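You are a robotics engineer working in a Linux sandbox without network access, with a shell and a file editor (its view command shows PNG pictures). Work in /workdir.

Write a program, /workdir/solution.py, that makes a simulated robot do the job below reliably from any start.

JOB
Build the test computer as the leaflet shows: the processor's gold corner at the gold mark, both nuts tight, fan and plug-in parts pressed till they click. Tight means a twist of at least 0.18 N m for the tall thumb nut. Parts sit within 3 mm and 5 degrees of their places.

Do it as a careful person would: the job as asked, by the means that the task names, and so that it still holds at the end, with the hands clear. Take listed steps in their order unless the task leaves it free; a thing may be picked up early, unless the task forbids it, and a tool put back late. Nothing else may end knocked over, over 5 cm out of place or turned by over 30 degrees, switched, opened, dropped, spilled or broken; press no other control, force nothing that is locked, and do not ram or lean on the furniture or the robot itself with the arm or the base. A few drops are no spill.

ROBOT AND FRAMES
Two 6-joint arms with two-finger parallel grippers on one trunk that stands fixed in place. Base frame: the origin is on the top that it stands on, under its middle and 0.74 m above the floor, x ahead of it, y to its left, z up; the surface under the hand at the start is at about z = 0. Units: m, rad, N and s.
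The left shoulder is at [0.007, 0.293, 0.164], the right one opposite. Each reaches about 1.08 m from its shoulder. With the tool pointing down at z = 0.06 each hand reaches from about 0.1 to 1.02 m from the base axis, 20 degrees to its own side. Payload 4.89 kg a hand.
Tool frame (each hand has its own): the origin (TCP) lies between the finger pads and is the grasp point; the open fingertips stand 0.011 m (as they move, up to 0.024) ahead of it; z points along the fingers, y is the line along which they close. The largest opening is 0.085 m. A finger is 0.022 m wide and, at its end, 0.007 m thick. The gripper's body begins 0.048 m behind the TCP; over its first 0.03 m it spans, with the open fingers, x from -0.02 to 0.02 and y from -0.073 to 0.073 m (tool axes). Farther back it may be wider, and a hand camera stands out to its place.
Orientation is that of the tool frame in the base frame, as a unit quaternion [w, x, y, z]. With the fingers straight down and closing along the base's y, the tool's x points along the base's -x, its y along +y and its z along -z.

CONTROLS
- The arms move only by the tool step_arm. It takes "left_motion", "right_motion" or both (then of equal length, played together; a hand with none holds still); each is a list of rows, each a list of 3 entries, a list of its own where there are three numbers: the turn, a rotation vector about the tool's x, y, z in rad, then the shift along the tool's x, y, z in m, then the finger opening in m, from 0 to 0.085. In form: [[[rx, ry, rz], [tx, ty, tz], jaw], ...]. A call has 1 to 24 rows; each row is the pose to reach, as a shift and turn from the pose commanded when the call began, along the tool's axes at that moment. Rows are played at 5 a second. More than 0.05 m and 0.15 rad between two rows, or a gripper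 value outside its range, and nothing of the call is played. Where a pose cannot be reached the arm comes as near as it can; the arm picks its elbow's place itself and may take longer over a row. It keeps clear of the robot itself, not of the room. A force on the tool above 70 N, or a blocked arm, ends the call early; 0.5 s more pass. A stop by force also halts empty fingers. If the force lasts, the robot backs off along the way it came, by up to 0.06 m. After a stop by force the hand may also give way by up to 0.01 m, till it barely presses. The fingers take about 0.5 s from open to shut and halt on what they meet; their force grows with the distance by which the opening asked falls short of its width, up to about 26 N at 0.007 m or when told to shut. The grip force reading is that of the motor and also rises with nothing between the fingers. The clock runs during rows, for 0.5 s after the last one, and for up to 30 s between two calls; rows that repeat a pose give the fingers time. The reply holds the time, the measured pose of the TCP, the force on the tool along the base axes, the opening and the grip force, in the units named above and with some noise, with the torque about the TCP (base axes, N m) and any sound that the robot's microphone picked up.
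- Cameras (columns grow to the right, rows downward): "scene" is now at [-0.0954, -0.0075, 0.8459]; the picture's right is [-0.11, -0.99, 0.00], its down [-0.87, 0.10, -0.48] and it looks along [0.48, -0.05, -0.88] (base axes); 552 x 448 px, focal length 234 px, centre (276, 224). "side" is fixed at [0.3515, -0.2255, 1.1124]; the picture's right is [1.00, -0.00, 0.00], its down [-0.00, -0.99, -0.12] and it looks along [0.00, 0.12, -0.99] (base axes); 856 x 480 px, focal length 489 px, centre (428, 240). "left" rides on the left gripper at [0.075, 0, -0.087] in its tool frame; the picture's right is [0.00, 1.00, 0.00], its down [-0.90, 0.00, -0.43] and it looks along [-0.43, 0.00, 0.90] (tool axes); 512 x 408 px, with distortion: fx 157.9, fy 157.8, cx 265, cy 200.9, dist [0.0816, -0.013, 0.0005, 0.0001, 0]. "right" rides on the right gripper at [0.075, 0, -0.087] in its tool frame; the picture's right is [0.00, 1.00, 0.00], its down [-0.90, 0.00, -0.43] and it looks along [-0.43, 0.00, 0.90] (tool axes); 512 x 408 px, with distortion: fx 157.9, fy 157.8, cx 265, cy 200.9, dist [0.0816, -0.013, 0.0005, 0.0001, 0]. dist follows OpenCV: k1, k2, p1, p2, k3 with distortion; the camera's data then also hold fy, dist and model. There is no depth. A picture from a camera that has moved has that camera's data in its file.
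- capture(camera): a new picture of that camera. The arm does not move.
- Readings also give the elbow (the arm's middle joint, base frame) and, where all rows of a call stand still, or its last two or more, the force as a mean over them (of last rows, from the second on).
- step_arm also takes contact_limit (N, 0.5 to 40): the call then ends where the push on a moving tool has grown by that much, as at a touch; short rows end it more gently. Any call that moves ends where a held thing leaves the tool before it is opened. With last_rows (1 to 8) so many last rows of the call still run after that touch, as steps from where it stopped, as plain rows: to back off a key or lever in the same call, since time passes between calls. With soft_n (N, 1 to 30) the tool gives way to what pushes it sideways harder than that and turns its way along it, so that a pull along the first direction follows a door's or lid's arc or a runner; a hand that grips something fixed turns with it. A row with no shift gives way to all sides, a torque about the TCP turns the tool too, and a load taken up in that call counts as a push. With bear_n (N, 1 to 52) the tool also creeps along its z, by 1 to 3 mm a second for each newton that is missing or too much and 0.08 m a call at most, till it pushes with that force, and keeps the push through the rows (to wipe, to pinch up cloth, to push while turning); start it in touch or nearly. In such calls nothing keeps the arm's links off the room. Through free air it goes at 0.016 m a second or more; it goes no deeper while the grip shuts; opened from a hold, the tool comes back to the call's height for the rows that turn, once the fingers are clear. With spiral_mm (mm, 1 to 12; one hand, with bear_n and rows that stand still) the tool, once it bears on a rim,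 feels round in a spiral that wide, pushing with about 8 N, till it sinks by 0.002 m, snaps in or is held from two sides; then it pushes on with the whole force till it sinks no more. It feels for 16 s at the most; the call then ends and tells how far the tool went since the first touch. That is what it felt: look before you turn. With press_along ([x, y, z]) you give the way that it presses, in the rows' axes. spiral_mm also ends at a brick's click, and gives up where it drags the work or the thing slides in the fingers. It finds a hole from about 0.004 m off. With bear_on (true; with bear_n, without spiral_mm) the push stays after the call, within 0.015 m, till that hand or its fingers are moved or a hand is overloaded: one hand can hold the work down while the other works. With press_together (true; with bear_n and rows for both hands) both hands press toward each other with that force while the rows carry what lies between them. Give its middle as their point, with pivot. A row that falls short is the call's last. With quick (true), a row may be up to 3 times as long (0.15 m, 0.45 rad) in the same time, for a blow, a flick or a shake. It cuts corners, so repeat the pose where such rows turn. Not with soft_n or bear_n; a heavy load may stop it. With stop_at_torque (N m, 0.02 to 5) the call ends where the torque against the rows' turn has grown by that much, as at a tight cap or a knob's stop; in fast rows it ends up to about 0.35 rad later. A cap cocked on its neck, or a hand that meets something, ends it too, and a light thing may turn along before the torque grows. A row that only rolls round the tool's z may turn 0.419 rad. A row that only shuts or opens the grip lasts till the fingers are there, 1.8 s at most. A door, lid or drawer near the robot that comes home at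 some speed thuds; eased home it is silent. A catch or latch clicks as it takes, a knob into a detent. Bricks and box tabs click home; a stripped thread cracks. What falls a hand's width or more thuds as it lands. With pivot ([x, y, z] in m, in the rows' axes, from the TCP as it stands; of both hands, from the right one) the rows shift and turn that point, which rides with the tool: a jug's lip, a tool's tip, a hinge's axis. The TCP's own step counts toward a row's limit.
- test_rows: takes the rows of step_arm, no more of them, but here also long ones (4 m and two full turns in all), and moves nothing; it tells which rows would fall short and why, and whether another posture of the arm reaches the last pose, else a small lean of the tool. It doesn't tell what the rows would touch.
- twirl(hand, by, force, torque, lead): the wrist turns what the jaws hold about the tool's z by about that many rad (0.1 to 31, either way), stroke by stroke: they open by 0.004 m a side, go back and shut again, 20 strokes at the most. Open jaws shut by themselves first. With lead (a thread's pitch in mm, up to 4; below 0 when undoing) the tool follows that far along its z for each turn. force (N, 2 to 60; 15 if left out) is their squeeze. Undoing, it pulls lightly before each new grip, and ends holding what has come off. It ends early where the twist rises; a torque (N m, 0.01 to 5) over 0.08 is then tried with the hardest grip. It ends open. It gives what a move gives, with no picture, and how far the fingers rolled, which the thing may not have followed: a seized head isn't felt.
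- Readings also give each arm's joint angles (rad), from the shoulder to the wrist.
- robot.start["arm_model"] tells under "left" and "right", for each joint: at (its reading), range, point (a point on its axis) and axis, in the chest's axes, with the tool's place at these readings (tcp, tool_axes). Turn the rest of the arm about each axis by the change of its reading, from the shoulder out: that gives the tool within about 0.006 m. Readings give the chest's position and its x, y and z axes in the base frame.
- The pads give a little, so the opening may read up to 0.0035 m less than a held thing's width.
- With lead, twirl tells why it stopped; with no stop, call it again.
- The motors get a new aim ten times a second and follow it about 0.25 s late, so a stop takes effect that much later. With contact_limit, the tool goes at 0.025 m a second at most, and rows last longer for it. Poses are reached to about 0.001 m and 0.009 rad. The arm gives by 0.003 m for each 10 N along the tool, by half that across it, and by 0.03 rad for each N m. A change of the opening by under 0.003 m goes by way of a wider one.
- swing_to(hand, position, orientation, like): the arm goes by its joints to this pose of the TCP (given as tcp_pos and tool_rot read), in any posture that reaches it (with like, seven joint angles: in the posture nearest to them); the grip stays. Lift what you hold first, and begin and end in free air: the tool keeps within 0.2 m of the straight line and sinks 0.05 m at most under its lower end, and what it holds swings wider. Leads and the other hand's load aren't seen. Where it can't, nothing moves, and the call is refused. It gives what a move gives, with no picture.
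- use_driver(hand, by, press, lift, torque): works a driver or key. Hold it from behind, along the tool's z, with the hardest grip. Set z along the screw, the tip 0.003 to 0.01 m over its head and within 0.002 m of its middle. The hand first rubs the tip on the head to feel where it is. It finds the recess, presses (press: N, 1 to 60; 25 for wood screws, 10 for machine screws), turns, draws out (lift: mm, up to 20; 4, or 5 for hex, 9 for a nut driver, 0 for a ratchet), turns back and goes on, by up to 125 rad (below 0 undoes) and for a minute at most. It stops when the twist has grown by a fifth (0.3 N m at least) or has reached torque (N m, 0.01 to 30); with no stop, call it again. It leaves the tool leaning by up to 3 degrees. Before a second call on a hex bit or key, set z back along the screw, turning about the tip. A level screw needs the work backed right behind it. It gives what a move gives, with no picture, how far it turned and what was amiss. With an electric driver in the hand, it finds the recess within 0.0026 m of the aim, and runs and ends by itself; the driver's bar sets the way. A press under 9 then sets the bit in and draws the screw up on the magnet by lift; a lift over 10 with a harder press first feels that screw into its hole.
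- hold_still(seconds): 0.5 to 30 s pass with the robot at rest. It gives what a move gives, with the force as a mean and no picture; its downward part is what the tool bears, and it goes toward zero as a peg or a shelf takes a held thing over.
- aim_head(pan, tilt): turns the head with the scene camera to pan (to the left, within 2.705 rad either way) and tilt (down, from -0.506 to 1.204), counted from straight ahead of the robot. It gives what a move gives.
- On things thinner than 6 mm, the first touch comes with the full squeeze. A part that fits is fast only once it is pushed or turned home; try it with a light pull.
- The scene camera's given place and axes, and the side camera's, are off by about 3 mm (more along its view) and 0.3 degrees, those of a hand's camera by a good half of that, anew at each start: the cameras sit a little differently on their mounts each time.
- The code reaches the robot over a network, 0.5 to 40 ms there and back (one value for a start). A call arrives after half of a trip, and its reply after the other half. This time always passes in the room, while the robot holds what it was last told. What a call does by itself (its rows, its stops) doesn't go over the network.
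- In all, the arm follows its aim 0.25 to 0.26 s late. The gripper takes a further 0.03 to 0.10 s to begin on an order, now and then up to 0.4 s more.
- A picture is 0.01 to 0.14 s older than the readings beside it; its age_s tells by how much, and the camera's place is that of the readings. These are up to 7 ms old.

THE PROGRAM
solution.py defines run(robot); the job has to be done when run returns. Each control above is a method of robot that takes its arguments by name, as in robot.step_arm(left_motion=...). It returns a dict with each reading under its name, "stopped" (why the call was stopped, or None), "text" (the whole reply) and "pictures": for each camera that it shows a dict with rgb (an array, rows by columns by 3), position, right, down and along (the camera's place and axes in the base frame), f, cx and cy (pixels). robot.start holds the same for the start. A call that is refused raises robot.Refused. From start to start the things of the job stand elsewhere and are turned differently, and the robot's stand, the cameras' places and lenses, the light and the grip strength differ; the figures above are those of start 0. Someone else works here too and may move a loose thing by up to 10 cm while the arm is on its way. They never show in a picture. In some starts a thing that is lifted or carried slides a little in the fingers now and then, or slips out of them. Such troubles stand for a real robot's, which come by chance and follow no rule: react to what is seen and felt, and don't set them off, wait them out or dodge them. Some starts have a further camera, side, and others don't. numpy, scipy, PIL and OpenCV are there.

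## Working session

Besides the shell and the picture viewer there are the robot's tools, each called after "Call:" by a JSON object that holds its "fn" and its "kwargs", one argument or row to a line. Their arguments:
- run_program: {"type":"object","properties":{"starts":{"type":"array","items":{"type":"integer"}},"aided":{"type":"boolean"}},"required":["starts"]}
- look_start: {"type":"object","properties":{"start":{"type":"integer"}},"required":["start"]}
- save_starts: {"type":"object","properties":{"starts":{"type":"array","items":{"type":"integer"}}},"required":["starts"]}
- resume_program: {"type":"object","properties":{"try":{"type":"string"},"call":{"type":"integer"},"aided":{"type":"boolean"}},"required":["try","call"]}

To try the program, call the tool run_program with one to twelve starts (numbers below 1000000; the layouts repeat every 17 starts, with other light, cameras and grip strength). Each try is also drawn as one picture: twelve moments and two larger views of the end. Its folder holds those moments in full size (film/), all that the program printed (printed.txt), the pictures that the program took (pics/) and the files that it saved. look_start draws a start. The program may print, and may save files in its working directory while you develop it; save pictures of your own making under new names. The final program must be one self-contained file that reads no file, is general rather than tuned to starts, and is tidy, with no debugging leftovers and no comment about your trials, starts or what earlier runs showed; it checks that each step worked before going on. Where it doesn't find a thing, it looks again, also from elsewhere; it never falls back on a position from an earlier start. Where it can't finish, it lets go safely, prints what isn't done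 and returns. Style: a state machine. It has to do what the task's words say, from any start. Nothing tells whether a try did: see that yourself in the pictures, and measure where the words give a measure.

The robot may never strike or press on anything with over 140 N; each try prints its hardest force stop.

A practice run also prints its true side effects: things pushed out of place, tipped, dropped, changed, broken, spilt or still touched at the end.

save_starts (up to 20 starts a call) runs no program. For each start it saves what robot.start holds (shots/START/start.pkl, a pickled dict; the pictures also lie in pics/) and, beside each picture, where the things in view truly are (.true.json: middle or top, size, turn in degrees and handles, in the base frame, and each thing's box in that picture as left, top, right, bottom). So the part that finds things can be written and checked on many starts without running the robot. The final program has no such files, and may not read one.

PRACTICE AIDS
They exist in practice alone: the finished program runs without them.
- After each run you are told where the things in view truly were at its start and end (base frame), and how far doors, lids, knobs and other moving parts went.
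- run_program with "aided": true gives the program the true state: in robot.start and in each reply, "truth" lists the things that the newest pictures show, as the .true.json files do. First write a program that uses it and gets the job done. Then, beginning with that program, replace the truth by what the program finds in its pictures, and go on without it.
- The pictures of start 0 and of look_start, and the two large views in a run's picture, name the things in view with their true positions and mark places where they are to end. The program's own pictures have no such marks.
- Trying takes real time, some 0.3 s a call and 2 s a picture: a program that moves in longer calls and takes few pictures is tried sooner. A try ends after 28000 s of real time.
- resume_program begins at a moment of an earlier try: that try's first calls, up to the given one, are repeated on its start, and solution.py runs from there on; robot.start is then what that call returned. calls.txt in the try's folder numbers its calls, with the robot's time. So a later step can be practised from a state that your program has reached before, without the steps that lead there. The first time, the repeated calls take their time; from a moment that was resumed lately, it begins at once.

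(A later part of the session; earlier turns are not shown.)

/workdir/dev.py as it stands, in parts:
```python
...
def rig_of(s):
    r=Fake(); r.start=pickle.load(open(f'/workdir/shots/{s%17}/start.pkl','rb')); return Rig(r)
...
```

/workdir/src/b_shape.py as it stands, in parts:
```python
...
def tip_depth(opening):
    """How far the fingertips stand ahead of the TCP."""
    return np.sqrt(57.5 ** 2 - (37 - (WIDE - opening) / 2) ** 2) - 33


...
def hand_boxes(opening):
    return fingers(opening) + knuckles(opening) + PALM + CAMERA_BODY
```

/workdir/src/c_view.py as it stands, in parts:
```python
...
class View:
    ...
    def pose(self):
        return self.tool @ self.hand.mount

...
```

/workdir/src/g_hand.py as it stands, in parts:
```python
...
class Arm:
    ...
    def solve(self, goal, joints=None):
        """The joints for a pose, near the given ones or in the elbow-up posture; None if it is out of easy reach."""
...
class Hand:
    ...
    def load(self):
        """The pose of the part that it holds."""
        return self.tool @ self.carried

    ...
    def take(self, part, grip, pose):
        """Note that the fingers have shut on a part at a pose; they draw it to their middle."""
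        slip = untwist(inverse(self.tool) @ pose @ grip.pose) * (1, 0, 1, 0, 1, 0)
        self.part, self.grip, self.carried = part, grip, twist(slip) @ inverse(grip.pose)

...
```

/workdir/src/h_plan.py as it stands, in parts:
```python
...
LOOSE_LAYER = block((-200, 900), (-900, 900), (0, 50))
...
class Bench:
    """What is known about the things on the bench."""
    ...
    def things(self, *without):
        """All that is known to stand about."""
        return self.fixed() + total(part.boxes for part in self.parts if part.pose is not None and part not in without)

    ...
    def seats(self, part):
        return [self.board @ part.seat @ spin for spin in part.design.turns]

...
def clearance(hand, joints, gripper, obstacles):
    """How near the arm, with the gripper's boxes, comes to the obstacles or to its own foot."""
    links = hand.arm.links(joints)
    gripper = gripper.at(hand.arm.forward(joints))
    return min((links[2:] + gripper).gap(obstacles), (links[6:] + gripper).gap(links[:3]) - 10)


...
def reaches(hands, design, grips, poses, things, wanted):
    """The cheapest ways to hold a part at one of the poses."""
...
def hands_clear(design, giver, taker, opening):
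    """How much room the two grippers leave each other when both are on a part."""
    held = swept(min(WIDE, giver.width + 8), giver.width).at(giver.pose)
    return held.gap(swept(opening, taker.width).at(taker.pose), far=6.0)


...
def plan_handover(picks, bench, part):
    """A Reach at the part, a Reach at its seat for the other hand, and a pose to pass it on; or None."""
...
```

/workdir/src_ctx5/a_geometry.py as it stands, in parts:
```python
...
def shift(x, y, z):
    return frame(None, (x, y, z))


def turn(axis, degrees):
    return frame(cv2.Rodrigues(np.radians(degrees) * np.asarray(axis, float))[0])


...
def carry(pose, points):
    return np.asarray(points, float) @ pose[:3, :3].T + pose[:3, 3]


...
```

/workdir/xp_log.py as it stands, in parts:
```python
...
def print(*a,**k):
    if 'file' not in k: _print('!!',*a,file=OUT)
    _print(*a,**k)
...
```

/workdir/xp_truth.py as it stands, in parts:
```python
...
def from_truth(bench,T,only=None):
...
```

```bash
cd /workdir; grep -n -A22 "^inspect buzzer" /tmp/fake6.txt | grep -v measure | head -50; cat dev.py devfn.py s3.py
```

```text
395:inspect buzzer #380 t509 real41
399-judge buzzer #385 t518 real42
400-plan buzzer #385 t518 real42
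401-    l w17 o33 c3.3+2.8 tip[ 0.  0. 20.] z[0. 0. 1.] y[0.9 0.5 0. ] -> - 
402-approach buzzer #385 t518 real52
404-grasp buzzer #387 t522 real52
405-set_down buzzer #391 t527 real52
406:inspect buzzer #395 t534 real52
410-judge buzzer #399 t537 real53
411-plan buzzer #399 t537 real53
412-    l w17 o33 c3.3+2.6 tip[ 0.  0. 20.] z[0. 0. 1.] y[-0.3  1.   0. ] -> - 
413-approach buzzer #399 t537 real63
415-grasp buzzer #401 t541 real63
416-set_down buzzer #405 t545 real63
417:inspect buzzer #409 t552 real64
421-judge buzzer #413 t555 real64
422-plan buzzer #413 t555 real64
423-    l w17 o33 c3.3+2.5 tip[ 0.  0. 20.] z[0. 0. 1.] y[-0.3  1.   0. ] -> - 
424-approach buzzer #413 t555 real76
426-grasp buzzer #415 t557 real76
427-set_down buzzer #419 t562 real76
428:inspect buzzer #423 t567 real77
432-judge buzzer #427 t570 real77
433-plan buzzer #427 t570 real77
434-    l w17 o33 c3.3+2.5 tip[ 0.  0. 20.] z[0. 0. 1.] y[-0.3  1.   0. ] -> - 
435-approach buzzer #427 t570 real90
437-grasp buzzer #429 t572 real90
438-set_down buzzer #433 t577 real90
439:inspect buzzer #437 t582 real90
443-judge buzzer #441 t585 real90
444-plan buzzer #441 t585 real90
445-    l w17 o33 c3.3+2.5 tip[ 0.  0. 20.] z[0. 0. 1.] y[-0.3  1.   0. ] -> - 
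446-approach buzzer #441 t585 real102
448-grasp buzzer #443 t587 real102
449-set_down buzzer #447 t592 real102
450:inspect buzzer #451 t597 real102
454-judge buzzer #455 t600 real103
455-plan buzzer #455 t600 real103
456-    l w17 o33 c3.3+2.5 tip[ 0.  0. 20.] z[0. 0. 1.] y[-0.3  1.   0. ] -> - 
457-approach buzzer #455 t600 real113
459-grasp buzzer #457 t602 real113
460-set_down buzzer #461 t606 real113
461:inspect buzzer #465 t612 real114
465-judge buzzer #469 t615 real114
466-plan buzzer #469 t615 real114
467-    l w17 o33 c3.3+2.5 tip[ 0.  0. 20.] z[0. 0. 1.] y[-0.3  1.   0. ] -> - 
468-approach buzzer #469 t615 real125
470-grasp buzzer #471 t617 real125
471-set_down buzzer #475 t621 real125
472:inspect buzzer #479 t627 real126
import glob,pickle,json,time,sys
exec(''.join(open(f).read() for f in sorted(glob.glob('/workdir/src/[a-z]_*.py'))))
from tools import grid,gam,save,truth
np.set_printoptions(precision=2,suppress=True,linewidth=170)
class Fake: pass
def rig_of(s):
    r=Fake(); r.start=pickle.load(open(f'/workdir/shots/{s%17}/start.pkl','rb')); return Rig(r)
exec(open('/workdir/devfn.py').read())
exec(open('/workdir/xp_truth.py').read())

def zoom(v,P,half,size,things=(),g=.7,screens=None,boxes=None):
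    P=np.array(P,float); d=unit(P-v.eye); dist=norm(P-v.eye); up=v.pose[:3,1]
    r=unit(np.cross(up,d)); dn=np.cross(d,r)
    t=(np.arange(size)+.5)/size*2*half-half; U,V=np.meshgrid(t,t)
    im=gam(np.clip(v.sample(v.rgb,v.project(P+U[...,None]*r+V[...,None]*dn),cv2.INTER_CUBIC),0,255),g).copy()
    def put(Q,col):
        Q=Q-v.eye; s=dist/np.maximum(Q@d,1e-3)
        for a,b in zip((Q@r*s+half)/(2*half)*size,(Q@dn*s+half)/(2*half)*size):
            if 0<=a<size and 0<=b<size: im[int(b),int(a)]=col
    for sh,T in things:
        e=sh.edges_from(carry(inverse(T),v.eye)); e=e[v.sees(carry(T,e[:,:3]),screens)]
        for k in (-.3,-.15,0,.15,.3): put(carry(T,e[:,:3]+k*e[:,3:6]),(255,0,255))
    if boxes is not None: put(wire(boxes),(255,255,0))
    return im
def label(im,t):
    cv2.putText(im,t,(3,14),0,.45,(0,0,0),3); cv2.putText(im,t,(3,14),0,.45,(255,255,0),1); return im
def wire(B,n=40):
    out=[]
    for T,h in zip(B.poses,B.halves):
        for k in range(3):
            for a,b in itertools.product((-1,1),repeat=2):
                p=np.zeros((n,3)); p[:,k]=np.linspace(-1,1,n); p[:,k-1]=a; p[:,k-2]=b; out.append(carry(T,p*h))
    return np.vstack(out)
def fitdims(views,make,x0,T,slack=2.,reaches=(2,1.5,1.2,1.2),screens=None):
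    x=np.array(x0,float); slack=np.broadcast_to(slack,x.shape)
    for reach in reaches:
        sh=make(*x); D=[]
        for k in range(len(x)):
            for h in (1e-3,-1e-3):
                s2=make(*(x+h*np.eye(len(x))[k]))
                if s2.edges.shape==sh.edges.shape: break
            D.append((s2.edges[:,:3]-sh.edges[:,:3])/h)
        D=np.array(D); idx={tuple(p):i for i,p in enumerate(sh.edges[:,:3])}
        J=[];E=[];W=[]
        for n_,v in enumerate(views):
            Tv=T[n_] if isinstance(T,list) else T
            pts,found,nrm,ln,cl,off=match_edges(v,sh,Tv,reach,screens)
            if not len(pts): continue
            ii=[idx[tuple(p)] for p in pts]; p0=v.project(carry(Tv,pts))
            J.append(np.array([((v.project(carry(Tv,pts+.01*d[ii]))-p0)*nrm).sum(1)/.01 for d in D]).T); E.append(-off); W.append(ln*cl)
        J,E,W=np.vstack(J),np.concatenate(E),np.concatenate(W); dx=0*x
        for wd in (reach,.5*reach,.35*reach,.3*reach):
            w=W/(1+((E+J@dx)/wd)**2)**2; N=J.T@(J*w[:,None])+np.diag(1/slack**2); dx=-np.linalg.solve(N,J.T@(E*w)+(x-x0)/slack**2)
        x=x+dx
    return x,float(np.round(np.median(abs(E+J@dx)),2))
def posed(sh,T):
    s=Shape(); s.boxes=sh.boxes.at(T); e=sh.edges.copy(); e[:,:3]=carry(T,e[:,:3])
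    for k in (3,6,9): e[:,k:k+3]=e[:,k:k+3]@T[:3,:3].T
    s.edges=e; return s
def fitboth(views,make,x0,T0,slack=1.5,reaches=(3,2.5,2,1.5,1.2,1.2),ps=(3,3,3,5,5,5),screens=None):
    n=len(x0); x,e=fitdims(views,lambda *x: posed(make(*x[:n]),nudged(T0,x[n:])),list(x0)+[0]*6,SAME,np.r_[np.broadcast_to(slack,n),ps],reaches,screens)
    return x[:n],nudged(T0,x[n:]),e
def load(run):
    """views of a logged run, with the final calibration"""
    d=pickle.load(open(glob.glob(f'/workdir/runs/{run}/log.pkl')[0],'rb')); r=Fake(); r.start=d['start']; rig=Rig(r); V=[]
    for l in d['log']:
        for h in rig.hands:
            s=l['hands'][h.side]; h.tool=h.aim=s['tool']; h.opening=s['opening']; h.joints=s['joints']; h.mount=d['mounts'][h.side]
        h=getattr(rig,l['side']); v=View(l['picture'],h,l['tool'],h.other.arm.links(h.other.joints)+h.arm.links(h.joints)[:4]); v.tag=l['tag']; v.log=l; V.append(v)
    for v in V[1::-1]: v.hand.white=v.grey()
    return V,rig,d
def bench_of(v):
    b=Bench(); s=v.log['bench']; b.kit,b.board,b.leaflet=s['kit'],s['board'],s['leaflet']
    for p,T,f in zip(b.parts,s['poses'],s['fitted']): p.pose=T; p.fitted=f
    return b
PAL=np.array([(0,200,0),(255,0,0),(0,0,255),(0,255,255),(255,128,0),(255,255,0),(255,150,200),(90,110,160),(200,200,200),(0,0,0)],np.float32)
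def feat(v,blur=.9):
    g=v.grain(blur); hsv=np.dstack([(np.angle(g)%(2*np.pi))/2/np.pi*180,np.full(g.shape,255),abs(g)*255]).astype(np.uint8)
    return np.hstack([v.rgb.astype(np.uint8),(v.colours.astype(np.float32)@PAL).astype(np.uint8),cv2.cvtColor(hsv,cv2.COLOR_HSV2RGB)])
def bestview(W,P,k=0): return sorted([v for v in W if v.sees(np.array([P]))[0]] or W,key=lambda v:norm(v.eye-P))[k]
def rect(v,T,o,u,w,us,ws,s=5,step=10):
    U,W=np.meshgrid(np.arange(us[0],us[1],1/s),np.arange(ws[1],ws[0],-1/s))
    P=np.array(o,float)+U[...,None]*np.array(u)+W[...,None]*np.array(w)
    im=gam(np.clip(v.sample(v.rgb,v.project(carry(T,P)),cv2.INTER_CUBIC),0,255),.7).copy()
    for a in range(int(np.ceil(us[0]/step))*step,int(us[1]),step):
        for b in range(int(np.ceil(ws[0]/step))*step,int(ws[1]),step):
            cv2.circle(im,(int((a-us[0])*s),int((ws[1]-b)*s)),2 if a==0 or b==0 else 1,(255,255,0),-1)
    return im
def pose_in(v,name):
    b=bench_of(v); p=next(p for p in b.parts if p.name==name)
    h=[s for s in v.log['hands'].values() if s['part']==name]
    return p,(h[0]['tool']@h[0]['carried'] if h else p.pose)
def tile(ims,n,f):
    h=max(i.shape[0] for i in ims); w=max(i.shape[1] for i in ims)
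    ims=[np.pad(i,((0,h-i.shape[0]),(0,w-i.shape[1]),(0,0))) for i in ims]; ims+=[0*ims[0]]*(-len(ims)%n)
    cv2.imwrite('/workdir/v/'+f,np.vstack([np.hstack(ims[k:k+n]) for k in range(0,len(ims),n)])[...,::-1])
from dev import *
import collections
TR=pickle.load(open('truths.pkl','rb')); CLOSE=pickle.load(open('close.pkl','rb'))
def why(n,k):
    rig=rig_of(n); b=Bench(); from_truth(b,TR[n])
    for p in b.parts:
        if (n,p.name) in CLOSE: p.pose=CLOSE[n,p.name]
    for p in b.parts[:k]: p.pose=b.seats(p)[0]
    part=b.parts[k]; things=b.things(part); D=part.design; print(n,part.name,untwist(part.pose),part.pose[:3,2],'feet',[h.arm.points[0] for h in rig.hands])
    C=collections.Counter()
    for g in D.grips:
        tool=part.pose@g.pose
        if -tool[2,2]<.56: continue
        o=min(WIDE,g.width+6)
        if not fits_part(D,g,o): C['fits']+=1; continue
        r=swept(o,g.width).at(tool).gap(things,far=5.)
        if r<=.3: C['room']+=1; continue
        for h in rig.hands:
            j=h.arm.solve(tool)
            if j is None: C[h.side,'ik']+=1; continue
            if h.arm.solve(raised(tool @ shift(0, 0, -30), 50), j) is None: C[h.side,'ik2']+=1; continue
            L=h.arm.links(j); F=L[6:]+hand_boxes(o).at(tool); v=(L[2:].gap(things),F.gap(L[:3])-10,(L+F).gap(h.other.home_body)-15)
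            C[h.side,'ok' if min(v)>=10 else int(np.argmin(v))]+=1
    print(dict(C)); 
    picks=reaches(rig.hands,D,D.grips,[part.pose],things,150); print(len(picks),plan_direct(rig.hands,b,part,D.grips)[1],plan_handover(picks,b,part)[1])
why(7,11); why(14,11); why(10,2); why(2,11)
```

```bash
cd /workdir; export OMP_NUM_THREADS=1 OPENBLAS_NUM_THREADS=1; cat > w1.py <<'E'
from dev import *
import collections
TR=pickle.load(open('truths.pkl','rb')); CLOSE=pickle.load(open('close.pkl','rb'))
def setup(n,k):
    rig=rig_of(n); b=Bench(); from_truth(b,TR[n])
    for p in b.parts:
        if (n,p.name) in CLOSE: p.pose=CLOSE[n,p.name]
    for p in b.parts[:k]: p.pose=b.seats(p)[0]
    return rig,b,b.parts[k]
def desc(w):
    if w is None: return '-'
    g=w.grip; return '%s w%.0f o%.0f c%.1f+%.1f tip%s z%s y%s'%(w.hand.side[0],g.width,w.opening,g.cost,w.cost,carry(g.pose,[0,0,tip_depth(g.width)]).round(0),g.pose[:3,2].round(1),g.pose[:3,1].round(1))
if __name__=='__main__':
    rig,b,part=setup(6,11); D=part.design; things=b.things(part)
    picks=reaches(rig.hands,D,D.grips,[part.pose],things,150)
    print(len(D.grips),len(picks)); print(collections.Counter((p.hand.side,round(p.grip.cost,1),tuple(carry(p.grip.pose,[0,0,tip_depth(p.grip.width)]).round(0)[2:]),round(p.grip.pose[2,2],1)) for p in picks))
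    upright=[g for g in D.grips if g.pose[2,2]<-.99]
    puts=reaches(set(rig.hands),D,upright,b.seats(part),things,150)
    print(len(puts)); print(collections.Counter((p.hand.side,round(p.grip.cost,1),tuple(carry(p.grip.pose,[0,0,tip_depth(p.grip.width)]).round(0)[2:]),round(p.grip.pose[2,2],1)) for p in puts))
    print(max(hands_clear(D,p.grip,q.grip,q.grip.width+10) for p in picks[::2] for q in puts[::3]))
E
timeout 300 python3 w1.py
```

```text
3888 266
Counter({('left', np.float64(6.8), (np.float64(17.0),), np.float64(0.9)): 25, ('left', np.float64(8.4), (np.float64(14.0),), np.float64(0.9)): 25, ('left', np.float64(4.7), (np.float64(17.0),), np.float64(1.0)): 23, ('left', np.float64(3.3), (np.float64(20.0),), np.float64(1.0)): 23, ('left', np.float64(6.3), (np.float64(14.0),), np.float64(1.0)): 23, ('left', np.float64(9.3), (np.float64(12.0),), np.float64(1.0)): 23, ('right', np.float64(4.7), (np.float64(17.0),), np.float64(1.0)): 22, ('right', np.float64(3.3), (np.float64(20.0),), np.float64(1.0)): 22, ('right', np.float64(6.3), (np.float64(14.0),), np.float64(1.0)): 22, ('right', np.float64(9.3), (np.float64(12.0),), np.float64(1.0)): 22, ('right', np.float64(6.8), (np.float64(17.0),), np.float64(0.9)): 18, ('right', np.float64(8.4), (np.float64(14.0),), np.float64(0.9)): 18})
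170
Counter({('right', np.float64(3.3), (np.float64(10.0),), np.float64(-1.0)): 28, ('right', np.float64(4.9), (np.float64(14.0),), np.float64(-1.0)): 28, ('right', np.float64(6.6), (np.float64(16.0),), np.float64(-1.0)): 28, ('left', np.float64(3.3), (np.float64(10.0),), np.float64(-1.0)): 26, ('left', np.float64(4.9), (np.float64(14.0),), np.float64(-1.0)): 26, ('left', np.float64(6.6), (np.float64(16.0),), np.float64(-1.0)): 26, ('right', np.float64(3.0), (np.float64(5.0),), np.float64(-1.0)): 4, ('left', np.float64(3.0), (np.float64(5.0),), np.float64(-1.0)): 4})
4.37142857142857
```

```bash
cd /workdir; export OMP_NUM_THREADS=1 OPENBLAS_NUM_THREADS=1; cat > w2.py <<'E'
from w1 import *
rig,b,part=setup(6,11); D=part.design; things=b.things(part)
picks=reaches(rig.hands,D,D.grips,[part.pose],things,150)
m0=meeting
import dev
def meeting2(bench,giver,give,taker,take):
    r=m0(bench,giver,give,taker,take); print(giver.side,carry(give.pose,[0,0,tip_depth(give.width)]),give.pose[:3,2],give.pose[:3,1],carry(take.pose,[0,0,tip_depth(take.width)]),take.pose[:3,1],r is not None)
    return r
dev.meeting=meeting2
print(plan_handover(picks,b,part))
h=rig.left
for x in (330,400,470):
  for z in (170,240,300):
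    for roll in (0,90,180,270):
        P=shift(x,10,z)@turn(X,90)@turn(Z,roll); 
        a=h.arm.allows; h.arm.allows=lambda j:True; j=h.arm.solve(P); h.arm.allows=a
        print(x,z,roll,j, j is not None and a(j))
E
timeout 300 python3 w2.py
```

```text
left [ 0.    0.   14.01] [0. 0. 1.] [0.87 0.5  0.  ] [-0.   -0.   16.39] [-0.97  0.26  0.  ] False
left [ 0.    0.   14.01] [0. 0. 1.] [0.87 0.5  0.  ] [-0.   -0.   16.39] [ 0.97 -0.26  0.  ] False
left [ 0.    0.   14.01] [0. 0. 1.] [0.71 0.71 0.  ] [-0.   -0.   16.39] [-0.97  0.26  0.  ] False
left [ 0.    0.   14.01] [0. 0. 1.] [0.71 0.71 0.  ] [-0.   -0.   16.39] [ 0.97 -0.26  0.  ] False
left [ 0.    0.   14.01] [0. 0. 1.] [0.97 0.26 0.  ] [-0.   -0.   16.39] [-0.97  0.26  0.  ] False
left [ 0.    0.   14.01] [0. 0. 1.] [0.97 0.26 0.  ] [-0.   -0.   16.39] [ 0.97 -0.26  0.  ] False
left [ 0.    0.   14.01] [0. 0. 1.] [0.87 0.5  0.  ] [-0.   -0.   16.39] [-1.  0.  0.] False
left [ 0.    0.   14.01] [0. 0. 1.] [0.87 0.5  0.  ] [-0.   -0.   16.39] [1. 0. 0.] False
left [ 0.    0.   14.01] [0. 0. 1.] [0.71 0.71 0.  ] [-0.   -0.   16.39] [-1.  0.  0.] False
left [ 0.    0.   14.01] [0. 0. 1.] [0.71 0.71 0.  ] [-0.   -0.   16.39] [1. 0. 0.] False
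left [ 0.    0.   14.01] [0. 0. 1.] [0.5  0.87 0.  ] [-0.   -0.   16.39] [-0.97  0.26  0.  ] False
left [ 0.    0.   14.01] [0. 0. 1.] [0.5  0.87 0.  ] [-0.   -0.   16.39] [ 0.97 -0.26  0.  ] False
(None, inf)
330 170 0 [ 0.12  0.8   2.38  4.75  0.12 -1.57] False
330 170 90 [0.12 0.8  2.39 4.75 0.12 3.14] False
330 170 180 [0.12 0.8  2.39 4.75 0.12 1.57] False
330 170 270 [ 0.12  0.8   2.39  4.75  0.12 -0.  ] False
330 240 0 [ 0.12  0.55  2.42  4.54  0.12 -1.57] False
330 240 90 [0.12 0.55 2.42 4.54 0.12 3.14] False
330 240 180 [0.12 0.55 2.42 4.54 0.12 1.57] False
330 240 270 [ 0.12  0.55  2.42  4.54  0.12 -0.  ] False
330 300 0 [ 0.12  0.34  2.42  4.34  0.12 -1.57] False
330 300 90 [0.12 0.34 2.42 4.33 0.12 3.14] False
330 300 180 [0.12 0.34 2.42 4.33 0.12 1.57] False
330 300 270 [ 0.12  0.34  2.42  4.33  0.12 -0.  ] False
400 170 0 [ 0.1   0.8   2.21  4.59  0.1  -1.57] False
400 170 90 [0.1  0.8  2.21 4.59 0.1  3.14] False
400 170 180 [0.1  0.8  2.21 4.59 0.1  1.57] False
400 170 270 [ 0.1   0.8   2.21  4.59  0.1  -0.  ] False
400 240 0 [ 0.1   0.6   2.24  4.42  0.1  -1.57] False
400 240 90 [0.1  0.6  2.24 4.42 0.1  3.14] False
400 240 180 [0.1  0.6  2.24 4.42 0.1  1.57] False
400 240 270 [ 0.1   0.6   2.24  4.42  0.1  -0.  ] False
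400 300 0 [ 0.1   0.43  2.24  4.25  0.1  -1.57] False
400 300 90 [0.1  0.43 2.24 4.25 0.1  3.14] False
400 300 180 [0.1  0.43 2.24 4.25 0.1  1.57] False
400 300 270 [ 0.1   0.43  2.24  4.25  0.1  -0.  ] False
470 170 0 [ 0.08  0.84  2.03  4.44  0.08 -1.57] False
470 170 90 [0.08 0.84 2.03 4.44 0.08 3.14] False
470 170 180 [0.08 0.84 2.03 4.44 0.08 1.57] False
470 170 270 [ 0.08  0.84  2.03  4.44  0.08 -0.  ] False
470 240 0 [ 0.08  0.67  2.06  4.29  0.08 -1.57] False
470 240 90 [0.08 0.67 2.06 4.29 0.08 3.14] False
470 240 180 [0.08 0.67 2.06 4.29 0.08 1.57] False
470 240 270 [ 0.08  0.67  2.06  4.29  0.08 -0.  ] False
470 300 0 [ 0.08  0.53  2.05  4.15  0.08 -1.57] False
470 300 90 [0.08 0.53 2.05 4.15 0.08 3.14] False
470 300 180 [0.08 0.53 2.05 4.15 0.08 1.57] False
470 300 270 [ 0.08  0.53  2.05  4.15  0.08 -0.  ] False
```

```bash
cd /workdir; export OMP_NUM_THREADS=1 OPENBLAS_NUM_THREADS=1; cat > w3.py <<'E'
from w1 import *
rig,b,part=setup(6,11); D=part.design; things=b.things(part)+LOOSE_LAYER
print([h.arm.limits for h in rig.hands][0])
for x,y,z,yaw,tilt in itertools.product((330,400),(0,),(200,280),(0,-25,25,-45,45),(0,-30,30,-50,50)):
    P=shift(x,y,z)@turn(Z,yaw)@turn(X,tilt); out=[]
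    for h in rig.hands:
        T=P@turn(X,90*h.sign)@shift(0,0,-15)
        for roll in (0,180,90,270):
            j=h.arm.solve(T@turn(Z,roll))
            if j is not None: break
        out.append(None if j is None else (j[:5].round(1).tolist(),round(clearance(h,j,hand_boxes(40),things))))
    if all(out): print(x,y,z,yaw,tilt,out)
E
timeout 300 python3 w3.py
```

```text
[[-2.97  2.97]
 [-1.66  1.95]
 [ 0.03  2.86]
 [-1.15  4.76]
 [-2.97  2.97]
 [-3.05  3.05]]
330 0 200 0 -30 [([0.2, 0.9, 2.1, -0.5, 0.6], -71), ([0.2, -0.1, 2.5, 2.8, 0.6], 20)]
330 0 200 0 30 [([0.2, -0.1, 2.5, 2.8, 0.6], 20), ([0.2, 0.9, 2.1, -0.5, 0.6], -70)]
330 0 200 0 -50 [([0.4, 1.1, 1.9, -0.5, 0.9], -114), ([0.4, -0.2, 2.3, 2.5, 0.9], 20)]
330 0 200 0 50 [([0.4, -0.2, 2.3, 2.5, 0.9], 20), ([0.4, 1.1, 1.9, -0.5, 0.9], -114)]
330 0 200 -25 -30 [([0.2, 0.8, 1.8, -0.1, 0.6], -52), ([0.4, -0.0, 2.6, 3.5, 0.9], 20)]
330 0 200 -25 -50 [([0.4, 1.1, 1.7, -0.3, 0.9], -108), ([0.5, -0.2, 2.4, 2.8, 1.2], 20)]
330 0 200 25 30 [([0.4, -0.0, 2.6, 3.5, 0.9], 20), ([0.2, 0.8, 1.8, -0.1, 0.6], -52)]
330 0 200 25 50 [([0.5, -0.2, 2.4, 2.8, 1.2], 20), ([0.4, 1.1, 1.7, -0.3, 0.9], -108)]
330 0 200 -45 -30 [([0.3, 0.8, 1.6, 0.0, 0.7], -55), ([0.7, 0.0, 2.6, 3.7, 1.5], 20)]
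330 0 200 -45 -50 [([0.4, 1.1, 1.6, -0.2, 0.9], -115), ([0.7, -0.2, 2.4, 3.0, 1.5], 20)]
330 0 200 45 30 [([0.7, 0.0, 2.6, 3.7, 1.5], 20), ([0.3, 0.8, 1.6, 0.0, 0.7], -55)]
330 0 200 45 50 [([0.7, -0.2, 2.4, 3.0, 1.5], 20), ([0.4, 1.1, 1.6, -0.2, 0.9], -115)]
330 0 280 0 -30 [([0.2, 0.7, 2.1, -0.7, 0.6], -43), ([0.2, -0.3, 2.4, 2.5, 0.6], 20)]
330 0 280 0 30 [([0.2, -0.3, 2.4, 2.5, 0.6], 20), ([0.2, 0.7, 2.1, -0.7, 0.6], 10)]
330 0 280 0 -50 [([0.4, 0.9, 2.0, -0.6, 0.9], -72), ([0.4, -0.3, 2.2, 2.2, 0.9], 20)]
330 0 280 0 50 [([0.4, -0.3, 2.2, 2.2, 0.9], 20), ([0.4, 0.9, 2.0, -0.6, 0.9], -52)]
330 0 280 -25 -30 [([0.2, 0.7, 1.8, -0.3, 0.6], -11), ([0.4, -0.3, 2.5, 3.1, 0.9], 20)]
330 0 280 -25 -50 [([0.4, 0.9, 1.8, -0.4, 0.9], -37), ([0.5, -0.3, 2.3, 2.6, 1.2], 20)]
330 0 280 25 30 [([0.4, -0.3, 2.5, 3.1, 0.9], 20), ([0.2, 0.7, 1.8, -0.3, 0.6], 20)]
330 0 280 25 50 [([0.5, -0.3, 2.3, 2.6, 1.2], 20), ([0.4, 0.9, 1.8, -0.4, 0.9], -37)]
330 0 280 -45 0 [([0.2, 0.4, 1.7, 0.5, 0.6], 20), ([0.7, 0.3, 2.6, 4.5, 1.4], 20)]
330 0 280 -45 -30 [([0.3, 0.7, 1.6, -0.1, 0.7], 14), ([0.7, -0.2, 2.5, 3.3, 1.5], 20)]
330 0 280 -45 -50 [([0.4, 0.9, 1.6, -0.3, 0.9], -44), ([0.7, -0.3, 2.3, 2.7, 1.5], 20)]
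330 0 280 45 0 [([0.7, 0.3, 2.6, 4.5, 1.4], 20), ([0.2, 0.4, 1.7, 0.5, 0.6], 20)]
330 0 280 45 30 [([0.7, -0.2, 2.5, 3.3, 1.5], 20), ([0.3, 0.7, 1.6, -0.1, 0.7], 7)]
330 0 280 45 50 [([0.7, -0.3, 2.3, 2.7, 1.5], 20), ([0.4, 0.9, 1.6, -0.3, 0.9], -44)]
400 0 200 0 -30 [([0.2, 0.9, 1.9, -0.6, 0.6], -62), ([0.2, 0.0, 2.4, 2.7, 0.6], 20)]
400 0 200 0 30 [([0.2, 0.0, 2.4, 2.7, 0.6], 20), ([0.2, 0.9, 1.9, -0.6, 0.6], -62)]
400 0 200 0 -50 [([0.3, 1.1, 1.7, -0.6, 0.9], -113), ([0.3, -0.0, 2.2, 2.4, 0.9], 20)]
400 0 200 0 50 [([0.3, -0.0, 2.2, 2.4, 0.9], 20), ([0.3, 1.1, 1.7, -0.6, 0.9], -114)]
400 0 200 -25 -30 [([0.2, 0.9, 1.6, -0.2, 0.6], -53), ([0.3, 0.1, 2.5, 3.5, 0.9], 20)]
400 0 200 -25 -50 [([0.3, 1.1, 1.5, -0.4, 0.9], -109), ([0.4, -0.1, 2.3, 2.8, 1.1], 20)]
400 0 200 25 30 [([0.3, 0.1, 2.5, 3.5, 0.9], 20), ([0.2, 0.9, 1.6, -0.2, 0.6], -53)]
400 0 200 25 50 [([0.4, -0.1, 2.3, 2.8, 1.1], 20), ([0.3, 1.1, 1.5, -0.4, 0.9], -109)]
400 0 200 -45 -30 [([0.2, 0.9, 1.4, -0.1, 0.7], -55), ([0.5, 0.1, 2.5, 3.7, 1.4], 20)]
400 0 200 -45 -50 [([0.3, 1.1, 1.3, -0.3, 1.0], -115), ([0.6, -0.1, 2.3, 3.0, 1.4], 20)]
400 0 200 45 30 [([0.5, 0.1, 2.5, 3.7, 1.4], 20), ([0.2, 0.9, 1.4, -0.1, 0.7], -62)]
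400 0 200 45 50 [([0.6, -0.1, 2.3, 3.0, 1.4], 20), ([0.3, 1.1, 1.3, -0.3, 1.0], -115)]
400 0 280 0 -30 [([0.2, 0.8, 1.9, -0.8, 0.6], -22), ([0.2, -0.1, 2.3, 2.4, 0.6], 20)]
400 0 280 0 30 [([0.2, -0.1, 2.3, 2.4, 0.6], 20), ([0.2, 0.8, 1.9, -0.8, 0.6], 18)]
400 0 280 0 -50 [([0.3, 0.9, 1.8, -0.7, 0.9], -45), ([0.3, -0.1, 2.1, 2.2, 0.9], 20)]
400 0 280 0 50 [([0.3, -0.1, 2.1, 2.2, 0.9], 20), ([0.3, 0.9, 1.8, -0.7, 0.9], -45)]
400 0 280 -25 -30 [([0.2, 0.7, 1.6, -0.4, 0.6], -8), ([0.3, -0.2, 2.4, 3.1, 0.9], 20)]
400 0 280 -25 -50 [([0.3, 0.9, 1.6, -0.5, 0.9], -39), ([0.4, -0.2, 2.2, 2.6, 1.1], 20)]
400 0 280 25 30 [([0.3, -0.2, 2.4, 3.1, 0.9], 20), ([0.2, 0.7, 1.6, -0.4, 0.6], -9)]
400 0 280 25 50 [([0.4, -0.2, 2.2, 2.6, 1.1], 20), ([0.3, 0.9, 1.6, -0.5, 0.9], -58)]
400 0 280 -45 0 [([0.2, 0.5, 1.5, 0.4, 0.6], 20), ([0.5, 0.4, 2.5, 4.5, 1.3], 20)]
400 0 280 -45 -30 [([0.2, 0.8, 1.4, -0.2, 0.7], 3), ([0.5, -0.1, 2.4, 3.3, 1.4], 20)]
400 0 280 -45 -50 [([0.3, 1.0, 1.4, -0.4, 1.0], -45), ([0.6, -0.2, 2.2, 2.7, 1.4], 20)]
400 0 280 45 0 [([0.5, 0.4, 2.5, 4.5, 1.3], 20), ([0.2, 0.5, 1.5, 0.4, 0.6], 20)]
400 0 280 45 30 [([0.5, -0.1, 2.4, 3.3, 1.4], 20), ([0.2, 0.8, 1.4, -0.2, 0.7], -48)]
400 0 280 45 50 [([0.6, -0.2, 2.2, 2.7, 1.4], 20), ([0.3, 1.0, 1.4, -0.4, 1.0], -80)]
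```

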